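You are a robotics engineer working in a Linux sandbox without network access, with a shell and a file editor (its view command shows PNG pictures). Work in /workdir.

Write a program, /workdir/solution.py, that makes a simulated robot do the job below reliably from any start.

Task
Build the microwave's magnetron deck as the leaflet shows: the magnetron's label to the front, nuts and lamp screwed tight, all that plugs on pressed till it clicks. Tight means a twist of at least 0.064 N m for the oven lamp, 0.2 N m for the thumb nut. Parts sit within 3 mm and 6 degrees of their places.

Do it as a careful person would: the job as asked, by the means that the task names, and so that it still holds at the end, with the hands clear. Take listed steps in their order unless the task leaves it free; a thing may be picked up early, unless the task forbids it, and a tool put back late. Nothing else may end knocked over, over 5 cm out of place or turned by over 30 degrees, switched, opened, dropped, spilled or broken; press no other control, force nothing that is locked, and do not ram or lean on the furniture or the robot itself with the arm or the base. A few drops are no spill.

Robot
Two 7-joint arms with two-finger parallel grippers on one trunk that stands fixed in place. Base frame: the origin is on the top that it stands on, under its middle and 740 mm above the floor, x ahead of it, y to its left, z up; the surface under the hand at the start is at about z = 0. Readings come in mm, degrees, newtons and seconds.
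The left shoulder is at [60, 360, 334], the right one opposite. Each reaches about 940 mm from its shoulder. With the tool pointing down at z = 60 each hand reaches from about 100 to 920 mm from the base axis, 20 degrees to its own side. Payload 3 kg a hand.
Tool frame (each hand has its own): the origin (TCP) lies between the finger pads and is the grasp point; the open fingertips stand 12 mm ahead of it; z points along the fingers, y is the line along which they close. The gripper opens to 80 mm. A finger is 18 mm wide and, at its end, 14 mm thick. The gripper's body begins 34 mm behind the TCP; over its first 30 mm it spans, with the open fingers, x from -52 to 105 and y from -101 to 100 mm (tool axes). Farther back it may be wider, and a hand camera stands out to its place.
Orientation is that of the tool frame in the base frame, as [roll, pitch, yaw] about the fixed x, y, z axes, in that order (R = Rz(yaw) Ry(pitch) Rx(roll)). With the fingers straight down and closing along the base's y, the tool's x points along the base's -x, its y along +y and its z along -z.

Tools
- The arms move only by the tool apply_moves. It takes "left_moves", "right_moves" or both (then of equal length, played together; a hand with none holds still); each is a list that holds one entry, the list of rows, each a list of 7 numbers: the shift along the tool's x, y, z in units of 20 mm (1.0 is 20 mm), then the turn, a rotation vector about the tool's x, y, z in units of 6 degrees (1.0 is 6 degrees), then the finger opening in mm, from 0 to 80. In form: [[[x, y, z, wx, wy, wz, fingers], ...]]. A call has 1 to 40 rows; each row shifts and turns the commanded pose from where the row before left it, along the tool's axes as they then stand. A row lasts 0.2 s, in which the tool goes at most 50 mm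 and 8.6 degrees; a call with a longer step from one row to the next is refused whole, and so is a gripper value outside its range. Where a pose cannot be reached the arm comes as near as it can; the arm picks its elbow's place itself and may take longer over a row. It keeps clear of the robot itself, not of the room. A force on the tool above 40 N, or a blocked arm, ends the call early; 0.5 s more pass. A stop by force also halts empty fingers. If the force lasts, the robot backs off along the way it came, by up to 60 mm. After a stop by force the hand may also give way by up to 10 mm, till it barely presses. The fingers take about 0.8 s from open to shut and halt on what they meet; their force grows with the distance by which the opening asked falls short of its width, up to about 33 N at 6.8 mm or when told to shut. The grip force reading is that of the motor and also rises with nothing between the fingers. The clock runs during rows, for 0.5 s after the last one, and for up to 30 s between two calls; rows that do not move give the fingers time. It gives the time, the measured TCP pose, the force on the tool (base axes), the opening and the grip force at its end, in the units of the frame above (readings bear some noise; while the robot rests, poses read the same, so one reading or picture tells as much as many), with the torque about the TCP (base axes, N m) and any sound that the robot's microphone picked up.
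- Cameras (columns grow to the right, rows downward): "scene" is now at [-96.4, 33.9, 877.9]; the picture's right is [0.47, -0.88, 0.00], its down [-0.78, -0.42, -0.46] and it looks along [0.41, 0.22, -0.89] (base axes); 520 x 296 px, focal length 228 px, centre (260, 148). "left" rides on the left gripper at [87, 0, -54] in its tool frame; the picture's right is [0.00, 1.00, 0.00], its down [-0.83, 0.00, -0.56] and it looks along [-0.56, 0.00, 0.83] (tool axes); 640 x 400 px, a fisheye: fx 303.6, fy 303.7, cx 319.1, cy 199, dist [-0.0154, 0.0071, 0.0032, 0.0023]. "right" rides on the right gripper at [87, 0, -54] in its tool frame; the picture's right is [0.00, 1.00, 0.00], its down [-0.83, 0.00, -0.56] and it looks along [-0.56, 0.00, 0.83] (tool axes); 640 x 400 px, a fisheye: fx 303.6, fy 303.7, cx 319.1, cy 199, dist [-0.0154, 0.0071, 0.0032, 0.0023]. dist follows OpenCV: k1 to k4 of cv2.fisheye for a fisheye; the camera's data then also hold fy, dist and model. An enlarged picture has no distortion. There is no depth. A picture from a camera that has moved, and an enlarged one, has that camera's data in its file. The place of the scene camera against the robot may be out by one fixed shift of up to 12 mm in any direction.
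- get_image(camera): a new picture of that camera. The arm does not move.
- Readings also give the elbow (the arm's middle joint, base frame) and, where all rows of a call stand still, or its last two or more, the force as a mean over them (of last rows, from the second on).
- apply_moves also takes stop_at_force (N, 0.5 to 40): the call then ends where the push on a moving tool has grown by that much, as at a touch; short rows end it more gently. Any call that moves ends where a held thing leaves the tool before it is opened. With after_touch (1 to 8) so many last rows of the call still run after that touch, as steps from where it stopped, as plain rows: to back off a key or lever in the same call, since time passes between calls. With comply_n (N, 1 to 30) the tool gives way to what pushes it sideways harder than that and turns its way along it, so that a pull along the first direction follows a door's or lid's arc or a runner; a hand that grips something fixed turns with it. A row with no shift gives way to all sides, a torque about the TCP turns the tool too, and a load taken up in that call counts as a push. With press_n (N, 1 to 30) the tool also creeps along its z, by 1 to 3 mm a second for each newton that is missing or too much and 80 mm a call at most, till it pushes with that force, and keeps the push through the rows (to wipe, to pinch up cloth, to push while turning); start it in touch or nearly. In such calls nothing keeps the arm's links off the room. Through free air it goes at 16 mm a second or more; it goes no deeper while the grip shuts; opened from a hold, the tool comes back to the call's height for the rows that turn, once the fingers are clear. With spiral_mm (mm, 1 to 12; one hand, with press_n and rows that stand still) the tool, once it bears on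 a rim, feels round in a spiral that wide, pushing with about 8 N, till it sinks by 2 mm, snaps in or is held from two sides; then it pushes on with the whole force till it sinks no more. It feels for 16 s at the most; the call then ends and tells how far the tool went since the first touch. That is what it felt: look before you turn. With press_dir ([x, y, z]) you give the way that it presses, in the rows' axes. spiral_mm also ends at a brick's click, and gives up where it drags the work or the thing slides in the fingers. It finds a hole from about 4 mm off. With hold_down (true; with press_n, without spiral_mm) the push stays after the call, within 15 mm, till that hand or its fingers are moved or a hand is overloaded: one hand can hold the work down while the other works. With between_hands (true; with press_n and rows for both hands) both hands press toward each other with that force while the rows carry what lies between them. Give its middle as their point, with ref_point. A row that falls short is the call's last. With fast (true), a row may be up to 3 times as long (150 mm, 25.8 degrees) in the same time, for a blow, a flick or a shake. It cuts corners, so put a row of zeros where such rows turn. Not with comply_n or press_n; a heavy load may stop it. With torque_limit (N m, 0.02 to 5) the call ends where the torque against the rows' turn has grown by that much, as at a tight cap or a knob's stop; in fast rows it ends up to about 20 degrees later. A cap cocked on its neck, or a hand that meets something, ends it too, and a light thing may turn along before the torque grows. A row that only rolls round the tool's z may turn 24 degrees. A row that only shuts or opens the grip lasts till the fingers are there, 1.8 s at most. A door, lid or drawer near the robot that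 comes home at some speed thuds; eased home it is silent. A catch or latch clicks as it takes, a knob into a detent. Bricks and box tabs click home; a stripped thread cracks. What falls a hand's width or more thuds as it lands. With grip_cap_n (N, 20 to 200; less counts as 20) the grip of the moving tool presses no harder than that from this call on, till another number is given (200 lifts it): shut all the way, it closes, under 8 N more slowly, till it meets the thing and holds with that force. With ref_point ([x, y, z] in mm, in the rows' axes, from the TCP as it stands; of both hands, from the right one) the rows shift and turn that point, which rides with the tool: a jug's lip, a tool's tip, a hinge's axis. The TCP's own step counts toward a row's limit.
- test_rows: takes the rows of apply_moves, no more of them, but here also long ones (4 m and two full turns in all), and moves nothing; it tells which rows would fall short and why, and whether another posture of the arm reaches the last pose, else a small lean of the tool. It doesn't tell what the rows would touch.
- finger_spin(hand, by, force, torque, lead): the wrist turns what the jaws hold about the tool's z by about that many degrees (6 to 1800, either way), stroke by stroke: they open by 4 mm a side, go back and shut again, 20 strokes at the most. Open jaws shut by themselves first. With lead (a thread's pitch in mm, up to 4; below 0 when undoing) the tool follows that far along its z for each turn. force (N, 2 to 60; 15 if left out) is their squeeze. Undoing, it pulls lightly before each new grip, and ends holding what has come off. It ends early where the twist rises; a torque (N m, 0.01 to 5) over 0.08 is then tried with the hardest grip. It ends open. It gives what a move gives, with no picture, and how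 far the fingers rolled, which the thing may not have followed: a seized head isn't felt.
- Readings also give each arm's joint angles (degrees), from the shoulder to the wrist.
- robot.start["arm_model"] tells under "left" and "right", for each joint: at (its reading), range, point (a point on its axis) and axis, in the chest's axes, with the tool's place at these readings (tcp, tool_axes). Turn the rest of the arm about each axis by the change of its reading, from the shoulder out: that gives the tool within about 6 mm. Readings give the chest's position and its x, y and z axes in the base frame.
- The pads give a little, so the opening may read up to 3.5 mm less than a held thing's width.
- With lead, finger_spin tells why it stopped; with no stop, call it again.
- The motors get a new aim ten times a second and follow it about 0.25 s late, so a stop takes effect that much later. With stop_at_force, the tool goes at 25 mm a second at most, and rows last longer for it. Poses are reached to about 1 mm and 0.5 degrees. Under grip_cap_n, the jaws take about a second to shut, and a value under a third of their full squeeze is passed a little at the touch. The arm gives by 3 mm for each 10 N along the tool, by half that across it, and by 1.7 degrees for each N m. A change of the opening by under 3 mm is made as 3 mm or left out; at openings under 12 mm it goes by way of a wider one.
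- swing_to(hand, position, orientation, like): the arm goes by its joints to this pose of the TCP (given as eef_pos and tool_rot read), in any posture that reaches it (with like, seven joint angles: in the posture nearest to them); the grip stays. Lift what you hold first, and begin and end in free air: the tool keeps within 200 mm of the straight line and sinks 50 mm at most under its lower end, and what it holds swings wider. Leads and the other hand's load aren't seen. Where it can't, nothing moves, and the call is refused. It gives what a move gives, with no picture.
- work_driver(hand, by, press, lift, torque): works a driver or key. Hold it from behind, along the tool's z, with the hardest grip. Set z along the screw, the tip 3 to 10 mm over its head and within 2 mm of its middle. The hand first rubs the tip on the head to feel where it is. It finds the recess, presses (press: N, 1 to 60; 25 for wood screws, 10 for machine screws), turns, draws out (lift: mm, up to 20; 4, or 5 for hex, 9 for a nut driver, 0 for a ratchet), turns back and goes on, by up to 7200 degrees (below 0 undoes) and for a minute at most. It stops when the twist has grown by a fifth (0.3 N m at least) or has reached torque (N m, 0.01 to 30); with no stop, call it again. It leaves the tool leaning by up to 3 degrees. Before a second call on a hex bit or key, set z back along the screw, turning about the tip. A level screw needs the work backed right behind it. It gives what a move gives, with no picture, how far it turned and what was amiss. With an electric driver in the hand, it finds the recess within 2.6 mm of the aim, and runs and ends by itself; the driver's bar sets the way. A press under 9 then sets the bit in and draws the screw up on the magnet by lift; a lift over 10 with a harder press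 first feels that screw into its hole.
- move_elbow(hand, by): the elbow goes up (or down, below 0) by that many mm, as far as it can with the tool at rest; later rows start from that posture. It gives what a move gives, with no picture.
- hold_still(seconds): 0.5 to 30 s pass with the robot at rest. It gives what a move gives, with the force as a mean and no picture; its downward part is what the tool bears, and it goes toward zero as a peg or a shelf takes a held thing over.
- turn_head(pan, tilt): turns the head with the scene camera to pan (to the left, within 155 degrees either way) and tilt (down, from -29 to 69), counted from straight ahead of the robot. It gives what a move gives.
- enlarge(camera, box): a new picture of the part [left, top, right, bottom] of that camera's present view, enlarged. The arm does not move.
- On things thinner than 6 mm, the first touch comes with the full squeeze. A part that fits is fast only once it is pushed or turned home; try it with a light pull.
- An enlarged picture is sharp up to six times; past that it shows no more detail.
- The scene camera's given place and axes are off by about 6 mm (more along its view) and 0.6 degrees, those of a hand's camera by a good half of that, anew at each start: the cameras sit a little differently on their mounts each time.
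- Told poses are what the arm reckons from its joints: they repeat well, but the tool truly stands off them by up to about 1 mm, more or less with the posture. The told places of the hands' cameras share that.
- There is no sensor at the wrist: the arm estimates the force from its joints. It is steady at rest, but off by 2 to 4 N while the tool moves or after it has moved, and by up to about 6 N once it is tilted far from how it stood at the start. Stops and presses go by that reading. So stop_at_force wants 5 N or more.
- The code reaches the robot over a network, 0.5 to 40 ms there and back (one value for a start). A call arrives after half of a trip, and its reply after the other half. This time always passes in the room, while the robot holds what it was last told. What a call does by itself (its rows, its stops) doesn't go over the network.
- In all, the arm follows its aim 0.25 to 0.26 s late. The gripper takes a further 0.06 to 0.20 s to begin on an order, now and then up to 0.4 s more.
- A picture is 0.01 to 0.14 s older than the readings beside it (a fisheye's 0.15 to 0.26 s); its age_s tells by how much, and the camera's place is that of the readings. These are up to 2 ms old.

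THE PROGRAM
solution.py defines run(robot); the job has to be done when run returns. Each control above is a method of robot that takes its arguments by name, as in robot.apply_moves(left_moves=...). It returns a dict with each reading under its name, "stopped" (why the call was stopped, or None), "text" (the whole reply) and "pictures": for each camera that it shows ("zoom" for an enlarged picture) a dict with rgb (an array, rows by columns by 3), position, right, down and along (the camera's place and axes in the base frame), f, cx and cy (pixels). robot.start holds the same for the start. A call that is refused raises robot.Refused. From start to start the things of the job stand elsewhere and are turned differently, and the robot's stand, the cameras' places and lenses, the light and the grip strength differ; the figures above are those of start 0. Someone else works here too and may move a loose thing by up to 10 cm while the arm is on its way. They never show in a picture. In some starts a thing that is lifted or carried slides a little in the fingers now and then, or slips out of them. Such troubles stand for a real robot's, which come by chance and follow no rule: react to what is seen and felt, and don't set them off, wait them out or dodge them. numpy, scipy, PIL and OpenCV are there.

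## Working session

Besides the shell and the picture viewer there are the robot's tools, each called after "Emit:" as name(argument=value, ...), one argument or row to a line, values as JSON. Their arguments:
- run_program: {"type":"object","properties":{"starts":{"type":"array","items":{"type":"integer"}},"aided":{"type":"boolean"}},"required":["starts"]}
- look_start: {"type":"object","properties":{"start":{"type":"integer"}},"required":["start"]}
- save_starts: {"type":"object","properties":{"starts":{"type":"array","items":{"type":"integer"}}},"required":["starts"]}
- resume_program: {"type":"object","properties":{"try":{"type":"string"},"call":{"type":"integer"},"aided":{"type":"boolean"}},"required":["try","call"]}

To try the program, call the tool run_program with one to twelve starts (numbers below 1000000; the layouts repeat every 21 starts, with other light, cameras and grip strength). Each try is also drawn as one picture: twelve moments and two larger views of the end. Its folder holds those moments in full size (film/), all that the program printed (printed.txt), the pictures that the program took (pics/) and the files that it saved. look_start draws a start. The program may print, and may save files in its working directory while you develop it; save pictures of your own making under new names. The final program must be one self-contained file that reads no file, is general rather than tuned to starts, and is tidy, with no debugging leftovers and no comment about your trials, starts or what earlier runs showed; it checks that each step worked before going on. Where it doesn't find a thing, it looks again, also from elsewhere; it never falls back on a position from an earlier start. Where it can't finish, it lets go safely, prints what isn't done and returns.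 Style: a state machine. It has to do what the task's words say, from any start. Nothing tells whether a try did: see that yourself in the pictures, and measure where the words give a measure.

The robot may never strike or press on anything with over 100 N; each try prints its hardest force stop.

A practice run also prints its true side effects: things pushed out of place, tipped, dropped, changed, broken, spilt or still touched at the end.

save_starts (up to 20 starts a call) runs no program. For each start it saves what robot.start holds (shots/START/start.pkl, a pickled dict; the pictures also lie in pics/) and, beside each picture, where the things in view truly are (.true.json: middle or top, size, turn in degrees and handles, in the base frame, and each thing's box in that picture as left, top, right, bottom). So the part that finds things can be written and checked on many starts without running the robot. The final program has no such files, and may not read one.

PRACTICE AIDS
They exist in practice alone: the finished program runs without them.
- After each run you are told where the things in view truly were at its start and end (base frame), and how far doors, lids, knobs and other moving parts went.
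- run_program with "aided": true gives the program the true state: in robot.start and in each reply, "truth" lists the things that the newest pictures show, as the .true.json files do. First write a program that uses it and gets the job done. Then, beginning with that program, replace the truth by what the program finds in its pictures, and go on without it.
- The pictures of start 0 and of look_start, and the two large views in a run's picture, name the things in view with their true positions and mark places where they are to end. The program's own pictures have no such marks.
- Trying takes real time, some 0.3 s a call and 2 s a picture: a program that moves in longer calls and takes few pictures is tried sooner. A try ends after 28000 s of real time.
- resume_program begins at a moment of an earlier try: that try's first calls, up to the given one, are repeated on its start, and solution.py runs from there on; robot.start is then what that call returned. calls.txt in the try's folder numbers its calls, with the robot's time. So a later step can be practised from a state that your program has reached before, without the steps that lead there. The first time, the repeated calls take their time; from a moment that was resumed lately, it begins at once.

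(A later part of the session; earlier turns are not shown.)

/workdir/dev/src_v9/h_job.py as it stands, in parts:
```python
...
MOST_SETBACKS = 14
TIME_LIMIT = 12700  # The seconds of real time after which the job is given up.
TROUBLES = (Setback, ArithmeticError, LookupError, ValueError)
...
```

Emit:
run_program(
  starts=[107,108,111,112,114,115,116,119,120,122],
)

```text
start 107: the program ran to its end; ended at 1015 s after 390 calls; force stops 0; side effects: none; picture: runs/033_start107/film.png
truly, at the start (base frame, mm): magnetron deck middle [261.0, 49.0, 30.0], turned -87.0 degrees; mesh gasket middle [474.0, 173.0, 19.0], turned -90.0 degrees; magnetron middle [281.0, 342.0, 65.0], turned -97.0 degrees; fan motor middle [181.0, -223.0, 27.0], turned 97.0 degrees; air duct middle [303.0, 458.0, 50.0], turned -110.0 degrees; capacitor middle [431.0, -325.0, 45.0], turned -67.0 degrees; rubber grommet middle [483.0, -421.0, 6.0], turned -3.0 degrees; thumb nut middle [299.0, -311.0, 16.0], turned -88.0 degrees; thumb nut middle [301.0, -367.0, 16.0], turned -88.0 degrees; thumb nut middle [359.0, -309.0, 16.0], turned -88.0 degrees; thumb nut middle [342.0, -384.0, 16.0], turned 169.0 degrees; thermal cutout middle [407.0, 88.0, 10.0], turned -55.0 degrees; filter box lid middle [474.0, 248.0, 20.0], turned -90.0 degrees; blower wheel middle [473.0, 508.0, 14.0], turned -106.0 degrees; cartridge fuse middle [456.0, -100.0, 21.0], turned -86.0 degrees; power relay middle [507.0, -313.0, 14.0], turned -155.0 degrees
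truly, at the end (base frame, mm): magnetron deck middle [284.0, 28.0, 30.0], turned -88.0 degrees; mesh gasket middle [400.0, 159.0, 15.0], turned -73.0 degrees; magnetron middle [281.0, 342.0, 65.0], turned -97.0 degrees; fan motor middle [181.0, -223.0, 27.0], turned 97.0 degrees; air duct middle [303.0, 458.0, 50.0], turned -110.0 degrees; capacitor middle [431.0, -325.0, 45.0], turned -67.0 degrees; thumb nut middle [299.0, -311.0, 16.0], turned -88.0 degrees; thumb nut middle [301.0, -367.0, 16.0], turned -88.0 degrees; thumb nut middle [359.0, -309.0, 16.0], turned -88.0 degrees; thumb nut middle [342.0, -384.0, 16.0], turned 169.0 degrees; thermal cutout middle [407.0, 88.0, 10.0], turned -55.0 degrees; filter box lid middle [474.0, 248.0, 20.0], turned -90.0 degrees; blower wheel middle [473.0, 508.0, 14.0], turned -106.0 degrees; cartridge fuse middle [456.0, -100.0, 21.0], turned -86.0 degrees; power relay middle [507.0, -313.0, 14.0], turned -155.0 degrees; terminal boot middle [399.0, 139.0, 10.0], turned -84.0 degrees
The grommet is fitted.
The grommet is fitted.
Setback in the state "carry": the part slipped out of the fingers
Setback in the state "study": the gasket is not where it was
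Setback in the state "plan": there is no way to bring the gasket to its seat
Setback in the state "plan": there is no way to bring the gasket to its seat
Setback in the state "plan": there is no way to bring the gasket to its seat
Setback in the state "plan": there is no way to bring the gasket to its seat
Setback in the state "plan": there is no way to bring the gasket to its seat
Setback in the state "plan": there is no way to bring the gasket to its seat
Setback in the state "plan": there is no way to bring the gasket to its seat
Setback in the state "plan": there is no way to bring the gasket to its seat
Setback in the state "plan": there is no way to bring the gasket to its seat
Setback in the state "plan": there is no way to bring the gasket to its seat
Setback in the state "plan": there is no way to bring the gasket to its seat
Setback in the state "plan": there is no way to bring the gasket to its seat
Setback in the state "plan": there is no way to bring the gasket to its seat
Not done: gasket, magnetron, motor, nut, nut, nut, nut, lid, cutout, duct, wheel, relay, fuse, capacitor, boot, lamp

start 108: the program ran to its end; ended at 2897 s after 1496 calls; force stops 0; side effects: none; picture: runs/033_start108/film.png
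truly, at the start (base frame, mm): magnetron deck middle [306.0, 275.0, 30.0], turned -91.0 degrees; mesh gasket middle [480.0, 365.0, 19.0], turned -89.0 degrees; magnetron middle [321.0, 594.0, 65.0], turned -100.0 degrees; fan motor middle [119.0, 80.0, 27.0], turned 6.0 degrees; air duct middle [327.0, 767.0, 50.0], turned 160.0 degrees; capacitor middle [495.0, -55.0, 53.0], turned -121.0 degrees; rubber grommet middle [269.0, -253.0, 6.0], turned -25.0 degrees; rubber grommet middle [573.0, -139.0, 6.0], turned 40.0 degrees; thumb nut middle [296.0, -109.0, 16.0], turned -91.0 degrees; thumb nut middle [295.0, -165.0, 16.0], turned -91.0 degrees; thumb nut middle [356.0, -110.0, 16.0], turned -91.0 degrees; thumb nut middle [355.0, -166.0, 16.0], turned -91.0 degrees; thermal cutout middle [447.0, 200.0, 10.0], turned 82.0 degrees; filter box lid middle [467.0, 616.0, 17.0], turned 2.0 degrees; cartridge fuse middle [479.0, 65.0, 21.0], turned -90.0 degrees; power relay middle [429.0, -131.0, 14.0], turned -54.0 degrees
truly, at the end (base frame, mm): magnetron deck middle [333.0, 246.0, 30.0], turned -93.0 degrees; mesh gasket middle [337.0, 356.0, 38.0], turned -14.0 degrees; magnetron middle [338.0, 356.0, 73.0], turned -93.0 degrees; fan motor middle [330.0, 181.0, 50.0], turned -93.0 degrees; air duct middle [334.0, 264.0, 62.0], turned 88.0 degrees; capacitor middle [385.0, 79.0, 57.0], turned -92.0 degrees; rubber grommet middle [398.0, 178.0, 18.0], turned 55.0 degrees; thumb nut middle [262.0, 184.0, 34.0], turned -140.0 degrees; thumb nut middle [413.0, 353.0, 50.0], turned -66.0 degrees; thumb nut middle [398.0, 178.0, 34.0], turned -89.0 degrees; thermal cutout middle [337.0, 326.0, 108.0], turned -81.0 degrees; filter box lid middle [339.0, 372.0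, 129.0], turned 87.0 degrees; blower wheel middle [330.0, 181.0, 77.0], turned -149.0 degrees; cartridge fuse middle [260.0, 84.0, 26.0], turned -93.0 degrees; power relay middle [321.0, 82.0, 36.0], turned 88.0 degrees; terminal boot middle [385.0, 79.0, 102.0], turned 89.0 degrees
Setback in the state "pick": the grommet is not where it was
Setback in the state "pick": the grommet is not where it was
Setback in the state "check": the grommet does not sit right
The grommet is fitted.
The grommet is fitted.
Setback in the state "carry": left hand would fall short: row 3 (row 3: joint 4 at its end (1 is at the shoulder); short by 19.0 mm and 0.0 degrees; another posture of the arm reaches the last pose)
Setback in the state "carry": left hand would fall short: row 1, 2 (row 1: the arm would meet the robot's body; short by 33.0 mm and 5.0 degrees; another posture of the arm reaches the last pose)
Setback in the state "carry": left hand would fall short: row 2 (row 2: the arm would meet the robot's body; short by 13.0 mm and 0.0 degrees; another posture of the arm reaches the last pose)
Setback in the state "carry": the part slipped out of the fingers
Setback in the state "carry": left hand would fall short: row 3 (row 3: the arm would meet the robot's body; short by 17.0 mm and 0.0 degrees; another posture of the arm reaches the last pose)
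Setback in the state "carry": the part slipped out of the fingers
Setback in the state "plan": there is no way to bring the gasket to its seat
The gasket is fitted.
The magnetron is fitted.
The motor is fitted.
The nut is fitted.
The nut is fitted.
The nut is fitted.
The nut is fitted.
The lid is fitted.
Setback in the state "insert": the hand met something
The cutout is fitted.
The duct is fitted.
The wheel is fitted.
The relay is fitted.
The fuse is fitted.
The capacitor is fitted.
The boot is fitted.
The lamp is fitted.
The magnetron deck is built.

start 111: the program ran to its end; ended at 2642 s after 1407 calls; force stops 0; side effects: none; picture: runs/033_start111/film.png
truly, at the start (base frame, mm): magnetron deck middle [297.0, 155.0, 30.0], turned -87.0 degrees; mesh gasket middle [478.0, 270.0, 19.0], turned -90.0 degrees; magnetron middle [323.0, 498.0, 65.0], turned -75.0 degrees; fan motor middle [206.0, -126.0, 27.0], turned -97.0 degrees; air duct middle [208.0, 662.0, 50.0], turned -105.0 degrees; capacitor middle [581.0, -138.0, 16.0], turned -65.0 degrees; rubber grommet middle [335.0, -121.0, 6.0], turned -164.0 degrees; thumb nut middle [278.0, -230.0, 16.0], turned -81.0 degrees; thumb nut middle [287.0, -285.0, 16.0], turned -81.0 degrees; thumb nut middle [337.0, -221.0, 16.0], turned -81.0 degrees; thumb nut middle [364.0, -289.0, 16.0], turned 141.0 degrees; thermal cutout middle [463.0, 112.0, 10.0], turned -55.0 degrees; filter box lid middle [478.0, 345.0, 20.0], turned -90.0 degrees; blower wheel middle [129.0, 526.0, 14.0], turned -142.0 degrees; cartridge fuse middle [470.0, -35.0, 21.0], turned -87.0 degrees; power relay middle [433.0, -232.0, 19.0], turned -26.0 degrees
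truly, at the end (base frame, mm): magnetron deck middle [322.0, 123.0, 30.0], turned -89.0 degrees; mesh gasket middle [321.0, 232.0, 38.0], turned -7.0 degrees; magnetron middle [321.0, 232.0, 73.0], turned -89.0 degrees; fan motor middle [324.0, 58.0, 50.0], turned -89.0 degrees; air duct middle [322.0, 141.0, 62.0], turned 91.0 degrees; capacitor middle [385.0, -41.0, 57.0], turned -89.0 degrees; rubber grommet middle [256.0, 57.0, 18.0], turned -161.0 degrees; thumb nut middle [246.0, 232.0, 50.0], turned 8.0 degrees; thermal cutout middle [322.0, 202.0, 108.0], turned -74.0 degrees; filter box lid middle [321.0, 248.0, 129.0], turned -90.0 degrees; blower wheel middle [324.0, 58.0, 77.0], turned 98.0 degrees; cartridge fuse middle [259.0, -45.0, 25.0], turned -89.0 degrees; power relay middle [320.0, -42.0, 36.0], turned 91.0 degrees; terminal boot middle [385.0, -41.0, 102.0], turned -89.0 degrees; oven lamp middle [269.0, 312.0, 43.0], turned 52.0 degrees
The grommet is fitted.
The grommet is fitted.
Setback in the state "carry": the part slipped out of the fingers
The gasket is fitted.
The magnetron is fitted.
Setback in the state "pick": the motor is not where it was
Setback in the state "carry": the part slipped out of the fingers
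The motor is fitted.
The nut is fitted.
The nut is fitted.
The nut is fitted.
The nut is fitted.
The lid is fitted.
The cutout is fitted.
The duct is fitted.
The wheel is fitted.
The relay is fitted.
The fuse is fitted.
The capacitor is fitted.
The boot is fitted.
The lamp is fitted.
The magnetron deck is built.

start 112: the program ran to its end; ended at 2957 s after 1586 calls; force stops 1, the hardest at 40 N; side effects: none; picture: runs/033_start112/film.png
truly, at the start (base frame, mm): magnetron deck middle [253.0, 54.0, 30.0], turned -97.0 degrees; mesh gasket middle [447.0, 191.0, 19.0], turned -92.0 degrees; magnetron middle [288.0, 368.0, 65.0], turned -82.0 degrees; fan motor middle [308.0, -230.0, 27.0], turned -90.0 degrees; air duct middle [416.0, 573.0, 50.0], turned -124.0 degrees; capacitor middle [444.0, -268.0, 53.0], turned -157.0 degrees; thumb nut middle [254.0, -344.0, 16.0], turned -99.0 degrees; thumb nut middle [226.0, -407.0, 16.0], turned 100.0 degrees; thumb nut middle [313.0, -354.0, 16.0], turned -99.0 degrees; thermal cutout middle [441.0, 289.0, 18.0], turned -176.0 degrees; filter box lid middle [520.0, 345.0, 16.0], turned -125.0 degrees; blower wheel middle [216.0, 482.0, 14.0], turned -30.0 degrees; cartridge fuse middle [457.0, -117.0, 21.0], turned -83.0 degrees; power relay middle [422.0, 61.0, 14.0], turned 175.0 degrees; terminal boot middle [483.0, -364.0, 10.0], turned -163.0 degrees; oven lamp middle [453.0, 391.0, 35.0], turned -92.0 degrees
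truly, at the end (base frame, mm): magnetron deck middle [282.0, 28.0, 30.0], turned -97.0 degrees; mesh gasket middle [297.0, 137.0, 38.0], turned -92.0 degrees; magnetron middle [296.0, 137.0, 73.0], turned -97.0 degrees; fan motor middle [275.0, -38.0, 50.0], turned -97.0 degrees; air duct middle [285.0, 45.0, 62.0], turned 83.0 degrees; capacitor middle [322.0, -143.0, 57.0], turned -97.0 degrees; thumb nut middle [221.0, 146.0, 50.0], turned 14.0 degrees; thermal cutout middle [292.0, 107.0, 108.0], turned -102.0 degrees; filter box lid middle [298.0, 152.0, 129.0], turned -97.0 degrees; blower wheel middle [275.0, -38.0, 77.0], turned -136.0 degrees; cartridge fuse middle [196.0, -130.0, 25.0], turned -97.0 degrees; power relay middle [258.0, -136.0, 36.0], turned 83.0 degrees; terminal boot middle [322.0, -143.0, 102.0], turned -97.0 degrees; oven lamp middle [256.0, 222.0, 43.0], turned 103.0 degrees
Setback in the state "study": the arm did not get there: stopped in row 11 (left hand): the arm was blocked (arm near the robot's body); the commanded pose is now the measured one
The grommet is fitted.
Setback in the state "plan": there is no way to bring the grommet to its seat
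The grommet is fitted.
The gasket is fitted.
The magnetron is fitted.
The motor is fitted.
The nut is fitted.
The nut is fitted.
Setback in the state "pick": the arm did not get there: None
The nut is fitted.
The nut is fitted.
The lid is fitted.
The cutout is fitted.
The duct is fitted.
The wheel is fitted.
Setback in the state "check": the relay does not sit right
The relay is fitted.
The fuse is fitted.
The capacitor is fitted.
The boot is fitted.
The lamp is fitted.
The magnetron deck is built.

start 114: the program ran to its end; ended at 3532 s after 1888 calls; force stops 0; side effects: none; picture: runs/033_start114/film.png
truly, at the start (base frame, mm): magnetron deck middle [307.0, 278.0, 30.0], turned -92.0 degrees; mesh gasket middle [478.0, 370.0, 19.0], turned -90.0 degrees; magnetron middle [308.0, 555.0, 65.0], turned -90.0 degrees; fan motor middle [154.0, -174.0, 27.0], turned 169.0 degrees; air duct middle [137.0, 626.0, 50.0], turned 138.0 degrees; capacitor middle [285.0, -290.0, 45.0], turned -61.0 degrees; rubber grommet middle [429.0, -216.0, 6.0], turned 61.0 degrees; rubber grommet middle [415.0, -24.0, 6.0], turned 117.0 degrees; thumb nut middle [306.0, -109.0, 16.0], turned -87.0 degrees; thumb nut middle [309.0, -165.0, 16.0], turned -87.0 degrees; thumb nut middle [379.0, -118.0, 16.0], turned 81.0 degrees; thumb nut middle [369.0, -162.0, 16.0], turned -87.0 degrees; thermal cutout middle [508.0, 680.0, 10.0], turned -75.0 degrees; filter box lid middle [478.0, 445.0, 20.0], turned -90.0 degrees; blower wheel middle [406.0, 662.0, 14.0], turned -97.0 degrees; cartridge fuse middle [479.0, 65.0, 21.0], turned -90.0 degrees
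truly, at the end (base frame, mm): magnetron deck middle [337.0, 254.0, 30.0], turned -93.0 degrees; mesh gasket middle [342.0, 364.0, 38.0], turned -136.0 degrees; magnetron middle [342.0, 363.0, 73.0], turned -93.0 degrees; fan motor middle [334.0, 189.0, 50.0], turned -93.0 degrees; air duct middle [337.0, 271.0, 62.0], turned 87.0 degrees; capacitor middle [389.0, 86.0, 57.0], turned -93.0 degrees; rubber grommet middle [402.0, 185.0, 18.0], turned 105.0 degrees; rubber grommet middle [266.0, 191.0, 18.0], turned 165.0 degrees; thumb nut middle [267.0, 367.0, 50.0], turned 62.0 degrees; thumb nut middle [266.0, 192.0, 34.0], turned -124.0 degrees; thumb nut middle [417.0, 360.0, 50.0], turned 130.0 degrees; thumb nut middle [402.0, 185.0, 34.0], turned -148.0 degrees; thermal cutout middle [340.0, 333.0, 108.0], turned -91.0 degrees; filter box lid middle [343.0, 379.0, 129.0], turned -93.0 degrees; blower wheel middle [334.0, 189.0, 77.0], turned 143.0 degrees; cartridge fuse middle [263.0, 93.0, 25.0], turned -93.0 degrees
The grommet is fitted.
The grommet is fitted.
Setback in the state "carry": left hand would fall short: row 3 (row 3: joint 4 at its end (1 is at the shoulder); short by 17.0 mm and 0.0 degrees; another posture of the arm reaches the last pose)
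Setback in the state "carry": left hand would fall short: row 3 (row 3: joint 4 at its end (1 is at the shoulder); short by 11.0 mm and 0.0 degrees; another posture of the arm reaches the last pose)
Setback in the state "carry": left hand would fall short: row 2, 3 (row 2: the arm would meet the robot's body; short by 9.0 mm and 0.0 degrees; another posture of the arm reaches the last pose)
Setback in the state "carry": left hand would fall short: row 2 (row 2: joint 4 at its end (1 is at the shoulder); short by 11.0 mm and 0.0 degrees; another posture of the arm reaches the last pose)
The gasket is fitted.
The magnetron is fitted.
The motor is fitted.
The nut is fitted.
The nut is fitted.
The nut is fitted.
The nut is fitted.
The lid is fitted.
The cutout is fitted.
The duct is fitted.
The wheel is fitted.
The relay is fitted.
The fuse is fitted.
The capacitor is fitted.
The boot is fitted.
The lamp is fitted.
The magnetron deck is built.

start 115: the program ran to its end; ended at 3261 s after 1778 calls; force stops 0; side effects: none; picture: runs/033_start115/film.png
truly, at the start (base frame, mm): magnetron deck middle [266.0, 164.0, 30.0], turned -99.0 degrees; mesh gasket middle [478.0, 270.0, 19.0], turned -90.0 degrees; magnetron middle [308.0, 455.0, 65.0], turned -90.0 degrees; fan motor middle [308.0, -130.0, 27.0], turned -90.0 degrees; air duct middle [596.0, 545.0, 50.0], turned -162.0 degrees; capacitor middle [384.0, -94.0, 16.0], turned 88.0 degrees; rubber grommet middle [419.0, -330.0, 6.0], turned -126.0 degrees; rubber grommet middle [515.0, -260.0, 6.0], turned -62.0 degrees; thumb nut middle [309.0, -210.0, 16.0], turned -98.0 degrees; thumb nut middle [301.0, -266.0, 16.0], turned -98.0 degrees; thumb nut middle [368.0, -219.0, 16.0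], turned -98.0 degrees; thumb nut middle [372.0, -287.0, 16.0], turned -133.0 degrees; thermal cutout middle [558.0, 432.0, 10.0], turned 21.0 degrees; filter box lid middle [503.0, 560.0, 12.0], turned -14.0 degrees; cartridge fuse middle [479.0, -35.0, 21.0], turned -90.0 degrees; power relay middle [486.0, -209.0, 22.0], turned -67.0 degrees
truly, at the end (base frame, mm): magnetron deck middle [307.0, 156.0, 30.0], turned -96.0 degrees; mesh gasket middle [318.0, 265.0, 38.0], turned -30.0 degrees; magnetron middle [319.0, 265.0, 73.0], turned -96.0 degrees; fan motor middle [301.0, 91.0, 50.0], turned -95.0 degrees; air duct middle [309.0, 174.0, 62.0], turned 84.0 degrees; capacitor middle [351.0, -14.0, 57.0], turned -96.0 degrees; rubber grommet middle [234.0, 98.0, 18.0], turned 31.0 degrees; thermal cutout middle [316.0, 235.0, 108.0], turned -92.0 degrees; filter box lid middle [320.0, 281.0, 129.0], turned 85.0 degrees; blower wheel middle [301.0, 91.0, 77.0], turned 166.0 degrees; cartridge fuse middle [225.0, -3.0, 25.0], turned -96.0 degrees; power relay middle [287.0, -7.0, 36.0], turned -97.0 degrees; terminal boot middle [351.0, -14.0, 102.0], turned 85.0 degrees; oven lamp middle [276.0, 350.0, 43.0], turned -44.0 degrees
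The grommet is fitted.
The grommet is fitted.
The gasket is fitted.
The magnetron is fitted.
The motor is fitted.
The nut is fitted.
The nut is fitted.
The nut is fitted.
The nut is fitted.
The lid is fitted.
The cutout is fitted.
The duct is fitted.
The wheel is fitted.
Setback in the state "check": the relay does not sit right
The relay is fitted.
The fuse is fitted.
Setback in the state "pick": the capacitor is not where it was
The capacitor is fitted.
The boot is fitted.
The lamp is fitted.
The magnetron deck is built.

start 116: the program ran to its end; ended at 2994 s after 1608 calls; force stops 0; side effects: none; picture: runs/033_start116/film.png
truly, at the start (base frame, mm): magnetron deck middle [269.0, 69.0, 30.0], turned -95.0 degrees; mesh gasket middle [478.0, 170.0, 19.0], turned -90.0 degrees; magnetron middle [319.0, 363.0, 65.0], turned -84.0 degrees; fan motor middle [308.0, -224.0, 27.0], turned -103.0 degrees; air duct middle [411.0, 541.0, 50.0], turned 95.0 degrees; capacitor middle [458.0, -410.0, 16.0], turned 169.0 degrees; thumb nut middle [325.0, -330.0, 16.0], turned -101.0 degrees; thumb nut middle [313.0, -399.0, 16.0], turned -157.0 degrees; thumb nut middle [384.0, -342.0, 16.0], turned -101.0 degrees; thumb nut middle [373.0, -396.0, 16.0], turned -101.0 degrees; thermal cutout middle [646.0, 333.0, 10.0], turned -48.0 degrees; filter box lid middle [478.0, 245.0, 20.0], turned -90.0 degrees; cartridge fuse middle [472.0, -154.0, 21.0], turned -91.0 degrees; power relay middle [558.0, -283.0, 14.0], turned -85.0 degrees; terminal boot middle [483.0, 11.0, 10.0], turned 119.0 degrees; oven lamp middle [478.0, 370.0, 35.0], turned -90.0 degrees
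truly, at the end (base frame, mm): magnetron deck middle [301.0, 44.0, 30.0], turned -95.0 degrees; mesh gasket middle [311.0, 154.0, 38.0], turned -60.0 degrees; magnetron middle [311.0, 154.0, 73.0], turned -95.0 degrees; fan motor middle [296.0, -21.0, 50.0], turned -96.0 degrees; air duct middle [303.0, 62.0, 62.0], turned -95.0 degrees; capacitor middle [347.0, -125.0, 57.0], turned -95.0 degrees; thermal cutout middle [308.0, 124.0, 108.0], turned -90.0 degrees; filter box lid middle [313.0, 170.0, 129.0], turned 85.0 degrees; blower wheel middle [296.0, -21.0, 77.0], turned -171.0 degrees; cartridge fuse middle [221.0, -115.0, 25.0], turned -95.0 degrees; power relay middle [282.0, -120.0, 36.0], turned 85.0 degrees; terminal boot middle [347.0, -125.0, 102.0], turned 85.0 degrees; oven lamp middle [269.0, 238.0, 43.0], turned 105.0 degrees
The grommet is fitted.
The grommet is fitted.
The gasket is fitted.
The magnetron is fitted.
The motor is fitted.
The nut is fitted.
The nut is fitted.
The nut is fitted.
The nut is fitted.
The lid is fitted.
The cutout is fitted.
The duct is fitted.
The wheel is fitted.
The relay is fitted.
The fuse is fitted.
The capacitor is fitted.
The boot is fitted.
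The lamp is fitted.
The magnetron deck is built.

start 119: the program ran to its end; ended at 2619 s after 1355 calls; force stops 0; side effects: none; picture: runs/033_start119/film.png
truly, at the start (base frame, mm): magnetron deck middle [269.0, 99.0, 30.0], turned -88.0 degrees; mesh gasket middle [428.0, 220.0, 19.0], turned -90.0 degrees; magnetron middle [264.0, 408.0, 65.0], turned -93.0 degrees; fan motor middle [273.0, -163.0, 27.0], turned -91.0 degrees; air duct middle [400.0, 530.0, 50.0], turned 174.0 degrees; capacitor middle [502.0, -201.0, 45.0], turned -128.0 degrees; thumb nut middle [253.0, -290.0, 16.0], turned -63.0 degrees; thumb nut middle [279.0, -340.0, 16.0], turned -63.0 degrees; thumb nut middle [307.0, -263.0, 16.0], turned -63.0 degrees; thumb nut middle [326.0, -333.0, 16.0], turned -102.0 degrees; thermal cutout middle [413.0, 330.0, 18.0], turned 160.0 degrees; filter box lid middle [518.0, 427.0, 12.0], turned -157.0 degrees; blower wheel middle [27.0, 222.0, 14.0], turned -110.0 degrees; cartridge fuse middle [429.0, -85.0, 21.0], turned -90.0 degrees; power relay middle [115.0, -6.0, 14.0], turned 36.0 degrees; terminal boot middle [406.0, -338.0, 10.0], turned 45.0 degrees
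truly, at the end (base frame, mm): magnetron deck middle [285.0, 87.0, 30.0], turned -89.0 degrees; mesh gasket middle [282.0, 197.0, 38.0], turned -60.0 degrees; magnetron middle [282.0, 197.0, 73.0], turned -89.0 degrees; fan motor middle [286.0, 22.0, 50.0], turned -89.0 degrees; air duct middle [285.0, 105.0, 62.0], turned 91.0 degrees; capacitor middle [347.0, -76.0, 57.0], turned -89.0 degrees; thumb nut middle [357.0, 198.0, 50.0], turned 68.0 degrees; thumb nut middle [218.0, 21.0, 34.0], turned -67.0 degrees; thumb nut middle [207.0, 195.0, 50.0], turned 112.0 degrees; thumb nut middle [354.0, 23.0, 34.0], turned -59.0 degrees; thermal cutout middle [283.0, 167.0, 108.0], turned -49.0 degrees; filter box lid middle [282.0, 213.0, 129.0], turned -89.0 degrees; blower wheel middle [286.0, 22.0, 77.0], turned -51.0 degrees; cartridge fuse middle [222.0, -79.0, 26.0], turned -89.0 degrees; power relay middle [283.0, -78.0, 36.0], turned 91.0 degrees; terminal boot middle [347.0, -76.0, 102.0], turned 92.0 degrees
The grommet is fitted.
The grommet is fitted.
Setback in the state "check": the gasket does not sit right
The gasket is fitted.
The magnetron is fitted.
The motor is fitted.
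The nut is fitted.
The nut is fitted.
The nut is fitted.
The nut is fitted.
The lid is fitted.
The cutout is fitted.
The duct is fitted.
The wheel is fitted.
The relay is fitted.
The fuse is fitted.
The capacitor is fitted.
The boot is fitted.
The lamp is fitted.
The magnetron deck is built.

start 120: the program ran to its end; ended at 2768 s after 1498 calls; force stops 0; side effects: none; picture: runs/033_start120/film.png
truly, at the start (base frame, mm): magnetron deck middle [298.0, 147.0, 30.0], turned -91.0 degrees; mesh gasket middle [476.0, 255.0, 19.0], turned -87.0 degrees; magnetron middle [271.0, 454.0, 65.0], turned -92.0 degrees; fan motor middle [255.0, -153.0, 27.0], turned -92.0 degrees; air duct middle [308.0, 607.0, 50.0], turned -46.0 degrees; capacitor middle [630.0, -211.0, 45.0], turned 29.0 degrees; rubber grommet middle [544.0, -213.0, 6.0], turned 168.0 degrees; thumb nut middle [294.0, -235.0, 16.0], turned -91.0 degrees; thumb nut middle [300.0, -308.0, 16.0], turned -124.0 degrees; thumb nut middle [354.0, -236.0, 16.0], turned -91.0 degrees; thumb nut middle [353.0, -292.0, 16.0], turned -91.0 degrees; thermal cutout middle [581.0, 459.0, 10.0], turned -155.0 degrees; filter box lid middle [463.0, 151.0, 12.0], turned -148.0 degrees; blower wheel middle [110.0, 555.0, 14.0], turned 167.0 degrees; cartridge fuse middle [466.0, -49.0, 21.0], turned -89.0 degrees; power relay middle [437.0, -109.0, 22.0], turned -86.0 degrees
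truly, at the end (base frame, mm): magnetron deck middle [317.0, 112.0, 30.0], turned -94.0 degrees; mesh gasket middle [324.0, 222.0, 38.0], turned -59.0 degrees; magnetron middle [324.0, 222.0, 73.0], turned -94.0 degrees; fan motor middle [312.0, 47.0, 50.0], turned -94.0 degrees; air duct middle [318.0, 129.0, 62.0], turned -94.0 degrees; capacitor middle [366.0, -58.0, 57.0], turned -93.0 degrees; rubber grommet middle [380.0, 41.0, 18.0], turned 170.0 degrees; thumb nut middle [249.0, 226.0, 50.0], turned 42.0 degrees; thumb nut middle [244.0, 51.0, 34.0], turned -47.0 degrees; thermal cutout middle [322.0, 192.0, 108.0], turned -89.0 degrees; filter box lid middle [325.0, 238.0, 129.0], turned 87.0 degrees; blower wheel middle [312.0, 47.0, 77.0], turned 31.0 degrees; cartridge fuse middle [240.0, -50.0, 25.0], turned -94.0 degrees; power relay middle [301.0, -53.0, 36.0], turned 86.0 degrees; terminal boot middle [366.0, -58.0, 102.0], turned 87.0 degrees; oven lamp middle [279.0, 304.0, 43.0], turned 50.0 degrees
The grommet is fitted.
The grommet is fitted.
The gasket is fitted.
The magnetron is fitted.
The motor is fitted.
The nut is fitted.
The nut is fitted.
The nut is fitted.
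The nut is fitted.
The lid is fitted.
The cutout is fitted.
The duct is fitted.
The wheel is fitted.
The relay is fitted.
The fuse is fitted.
The capacitor is fitted.
Setback in the state "retry": the boot does not go in
The boot is fitted.
The lamp is fitted.
The magnetron deck is built.

start 122: the program ran to its end; ended at 2883 s after 1499 calls; force stops 0; side effects: none; picture: runs/033_start122/film.png
truly, at the start (base frame, mm): magnetron deck middle [313.0, 266.0, 30.0], turned -90.0 degrees; mesh gasket middle [478.0, 370.0, 19.0], turned -90.0 degrees; magnetron middle [330.0, 554.0, 65.0], turned -81.0 degrees; fan motor middle [271.0, -29.0, 27.0], turned -91.0 degrees; air duct middle [431.0, 753.0, 50.0], turned 173.0 degrees; capacitor middle [512.0, 1.0, 53.0], turned 25.0 degrees; rubber grommet middle [419.0, -168.0, 6.0], turned 126.0 degrees; thumb nut middle [286.0, -92.0, 16.0], turned 65.0 degrees; thumb nut middle [295.0, -183.0, 16.0], turned 30.0 degrees; thumb nut middle [341.0, -99.0, 16.0], turned -80.0 degrees; thumb nut middle [351.0, -155.0, 16.0], turned -80.0 degrees; thermal cutout middle [588.0, 494.0, 10.0], turned -21.0 degrees; filter box lid middle [472.0, 272.0, 12.0], turned -28.0 degrees; blower wheel middle [121.0, 555.0, 14.0], turned 136.0 degrees; cartridge fuse middle [479.0, 65.0, 21.0], turned -90.0 degrees; power relay middle [142.0, 164.0, 14.0], turned -15.0 degrees
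truly, at the end (base frame, mm): magnetron deck middle [327.0, 231.0, 30.0], turned -93.0 degrees; mesh gasket middle [333.0, 341.0, 38.0], turned -75.0 degrees; magnetron middle [332.0, 340.0, 73.0], turned -93.0 degrees; fan motor middle [324.0, 167.0, 50.0], turned -93.0 degrees; air duct middle [328.0, 249.0, 62.0], turned 87.0 degrees; capacitor middle [379.0, 63.0, 57.0], turned -93.0 degrees; rubber grommet middle [391.0, 163.0, 18.0], turned 118.0 degrees; rubber grommet middle [256.0, 170.0, 18.0], turned -136.0 degrees; thumb nut middle [258.0, 345.0, 50.0], turned -154.0 degrees; thermal cutout middle [330.0, 310.0, 108.0], turned -118.0 degrees; filter box lid middle [333.0, 356.0, 129.0], turned -93.0 degrees; blower wheel middle [324.0, 167.0, 77.0], turned 29.0 degrees; cartridge fuse middle [252.0, 70.0, 26.0], turned -93.0 degrees; power relay middle [313.0, 66.0, 36.0], turned 87.0 degrees; terminal boot middle [379.0, 63.0, 102.0], turned -94.0 degrees; oven lamp middle [287.0, 423.0, 43.0], turned 66.0 degrees
The grommet is fitted.
The grommet is fitted.
The gasket is fitted.
The magnetron is fitted.
The motor is fitted.
Setback in the state "screw": the hand met something
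The nut is fitted.
The nut is fitted.
The nut is fitted.
The nut is fitted.
The lid is fitted.
The cutout is fitted.
The duct is fitted.
The wheel is fitted.
The relay is fitted.
The fuse is fitted.
The capacitor is fitted.
The boot is fitted.
The lamp is fitted.
The magnetron deck is built.
```

```bash
cd /workdir; sed -i 's/^TIME_LIMIT = 12700 /TIME_LIMIT = 27000 /' dev/src/h_job.py; (cd dev && python3 build.py); diff dev/sol_033.py solution.py; ls runs/033_start108/film; python3 - <<'E'
import numpy as np
# true end positions as told by the run: deck (x,y,yaw); parts (x,y,z)
R={108:((333,246,-93),dict(gasket=(337,356,38),mag=(338,356,73),motor=(330,181,50),duct=(334,264,62),cap=(385,79,57),cutout=(337,326,108),lid=(339,372,129),wheel=(330,181,77),fuse=(260,84,26),relay=(321,82,36),boot=(385,79,102))),
111:((322,123,-89),dict(gasket=(321,232,38),mag=(321,232,73),motor=(324,58,50),duct=(322,141,62),cap=(385,-41,57),cutout=(322,202,108),lid=(321,248,129),wheel=(324,58,77),fuse=(259,-45,25),relay=(320,-42,36),boot=(385,-41,102),lamp=(269,312,43))),
112:((282,28,-97),dict(gasket=(297,137,38),mag=(296,137,73),motor=(275,-38,50),duct=(285,45,62),cap=(322,-143,57),cutout=(292,107,108),lid=(298,152,129),wheel=(275,-38,77),fuse=(196,-130,25),relay=(258,-136,36),boot=(322,-143,102),lamp=(256,222,43))),
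114:((337,254,-93),dict(gasket=(342,364,38),mag=(342,363,73),motor=(334,189,50),duct=(337,271,62),cap=(389,86,57),cutout=(340,333,108),lid=(343,379,129),wheel=(334,189,77),fuse=(263,93,25))),
115:((307,156,-96),dict(gasket=(318,265,38),mag=(319,265,73),motor=(301,91,50),duct=(309,174,62),cap=(351,-14,57),cutout=(316,235,108),lid=(320,281,129),wheel=(301,91,77),fuse=(225,-3,25),relay=(287,-7,36),boot=(351,-14,102),lamp=(276,350,43))),
116:((301,44,-95),dict(gasket=(311,154,38),mag=(311,154,73),motor=(296,-21,50),duct=(303,62,62),cap=(347,-125,57),cutout=(308,124,108),lid=(313,170,129),wheel=(296,-21,77),fuse=(221,-115,25),relay=(282,-120,36),boot=(347,-125,102),lamp=(269,238,43))),
119:((285,87,-89),dict(gasket=(282,197,38),mag=(282,197,73),motor=(286,22,50),duct=(285,105,62),cap=(347,-76,57),cutout=(283,167,108),lid=(282,213,129),wheel=(286,22,77),fuse=(222,-79,26),relay=(283,-78,36),boot=(347,-76,102))),
120:((317,112,-94),dict(gasket=(324,222,38),mag=(324,222,73),motor=(312,47,50),duct=(318,129,62),cap=(366,-58,57),cutout=(322,192,108),lid=(325,238,129),wheel=(312,47,77),fuse=(240,-50,25),relay=(301,-53,36),boot=(366,-58,102),lamp=(279,304,43))),
122:((327,231,-93),dict(gasket=(333,341,38),mag=(332,340,73),motor=(324,167,50),duct=(328,249,62),cap=(379,63,57),cutout=(330,310,108),lid=(333,356,129),wheel=(324,167,77),fuse=(252,70,26),relay=(313,66,36),boot=(379,63,102),lamp=(287,423,43)))}
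loc={}
for s,((x,y,a),P) in R.items():
    c,n=np.cos(np.radians(a)),np.sin(np.radians(a))
    for k,(u,v,z) in P.items(): loc.setdefault(k,[]).append((c*(u-x)+n*(v-y),-n*(u-x)+c*(v-y),z))
for k,v in loc.items():
    v=np.array(v); m=np.median(v,0); print(k,m.round(1),'worst %.1f'%np.linalg.norm(v-m,axis=1).max())
E
sed -n 25,45p dev/src/g_steps.py
```

```text
2578 lines
1913c1913
< TIME_LIMIT = 12700  # The seconds of real time after which the job is given up.
---
> TIME_LIMIT = 27000  # The seconds of real time after which the job is given up.
00_0s.png
01_50s.png
02_141s.png
03_263s.png
04_403s.png
05_627s.png
06_969s.png
07_1196s.png
08_1480s.png
09_1829s.png
10_2378s.png
11_2897s.png
gasket [-110.1   -0.5   38. ] worst 2.1
mag [-109.9   -0.7   73. ] worst 1.8
motor [65.1  0.4 50. ] worst 1.5
duct [-18.    0.1  62. ] worst 1.4
cap [164.9  60.7  57. ] worst 1.7
cutout [-79.6  -0.2 108. ] worst 1.7
lid [-125.7   -0.6  129. ] worst 1.9
wheel [65.1  0.4 77. ] worst 1.5
fuse [165.6 -65.8  25. ] worst 1.7
relay [165.   -4.5  36. ] worst 1.9
boot [164.7  60.6 102. ] worst 1.6
lamp [-189.7  -49.8   43. ] worst 1.7

def leaflet_steps():
    return [*[Step(GROMMET, DECK, shift(65, 68 * side, 12), 32) for side in BOTH],
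            Step(GASKET, DECK, shift(-110, 0, 36), 4, 2),
            Step(MAGNETRON, DECK, shift(-110, 0, 40.3), 20),
            Step(MOTOR, DECK, shift(65, 0, 24), 20),
            *[Step(NUT, DECK, shift(-110, 75 * side, 43.3), 15.3, 5.5, twist=0.2, lead=1) for side in BOTH],
            *[Step(NUT, DECK, shift(65, 68 * side, 27.8), 16.2, 5.5, twist=0.2, lead=1) for side in BOTH],
            Step(LID, MAGNETRON, shift(-16, 0, 77), 8, clicks=True),
            Step(CUTOUT, MAGNETRON, shift(30, 0, 55), 6, clicks=True),
            Step(DUCT, DECK, shift(-18, 0, 12), 15),
            Step(WHEEL, MOTOR, shift(0, 0, 39.6), 14, clicks=True),
            Step(RELAY, DECK, shift(165, -5, 24), 8, 3, clicks=True),
            Step(FUSE, DECK, shift(165, -66, 25.3), 6, 2.5, clicks=True),
            Step(CAPACITOR, DECK, shift(165, 60, 12), 22),
            Step(BOOT, CAPACITOR, shift(0, 0, 79), 10, clicks=True),
            Step(LAMP, DECK, shift(-190, -50, 16), 16, 9.4, twist=0.064, lead=2.8)]
```

View /workdir/runs/033_start107/film.png

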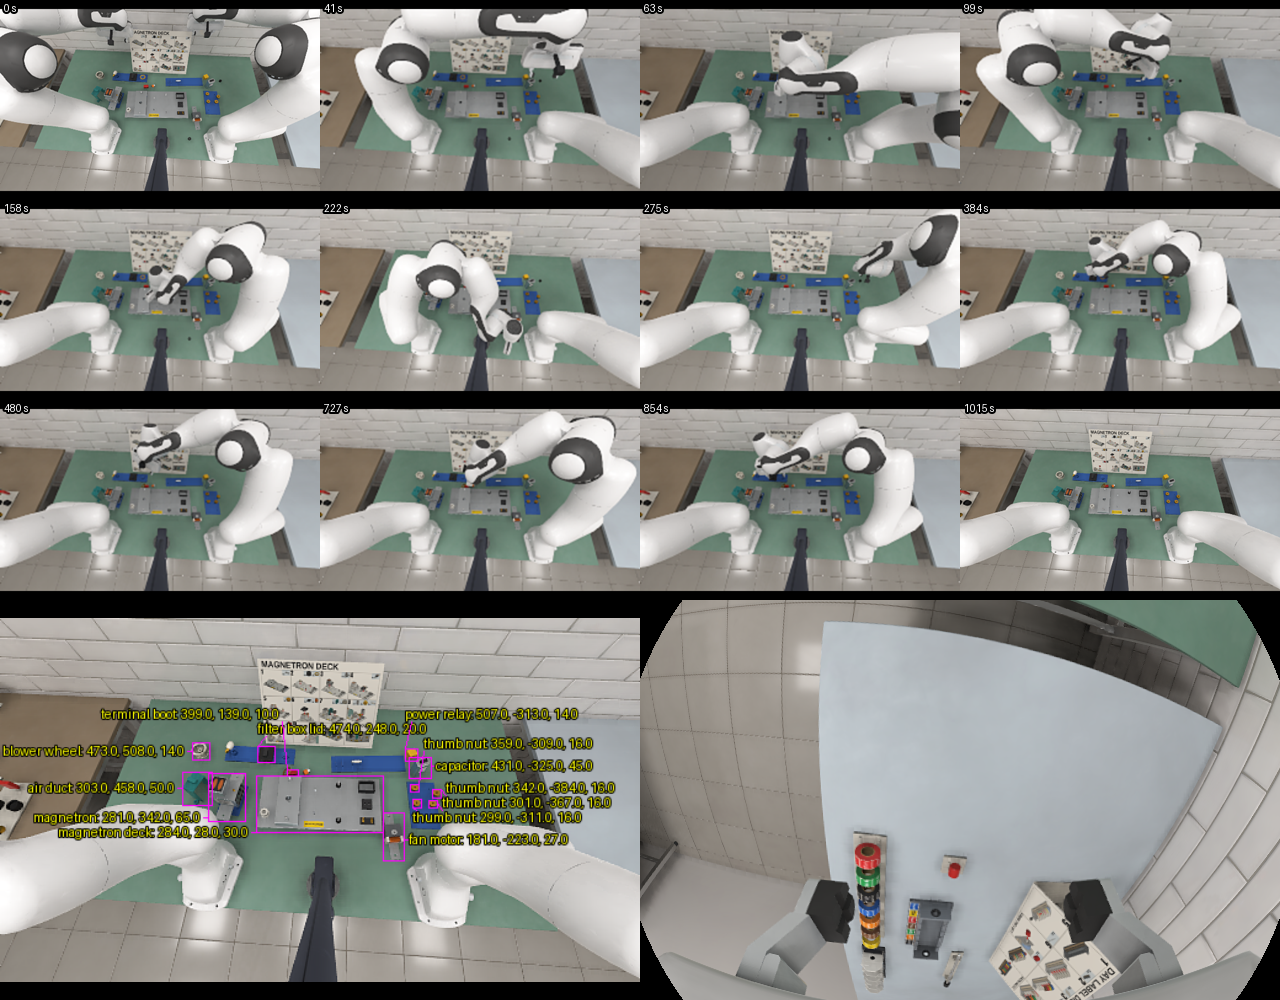

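View /workdir/runs/033_start114/film.png

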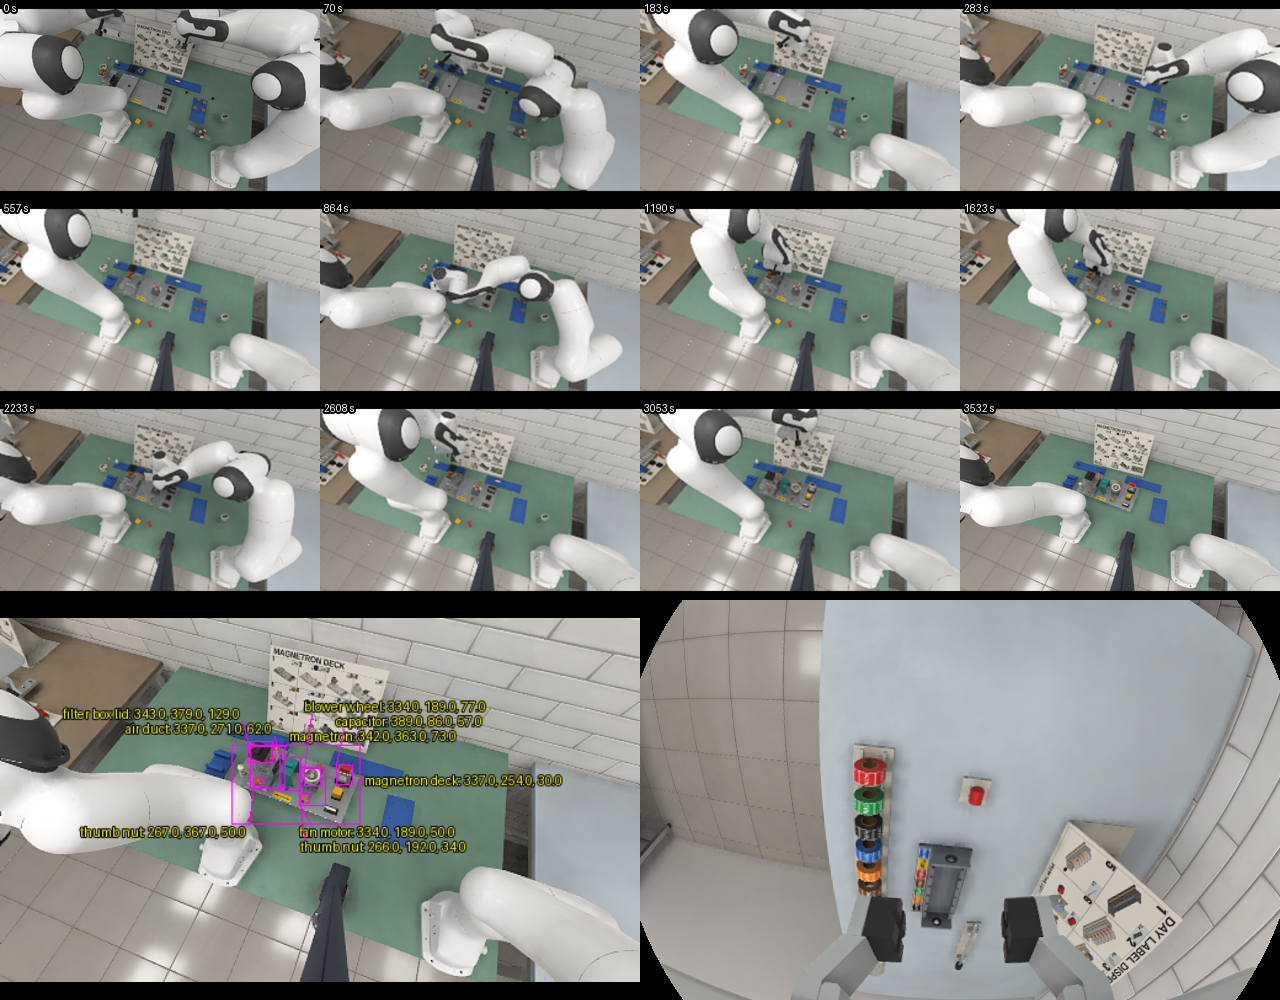

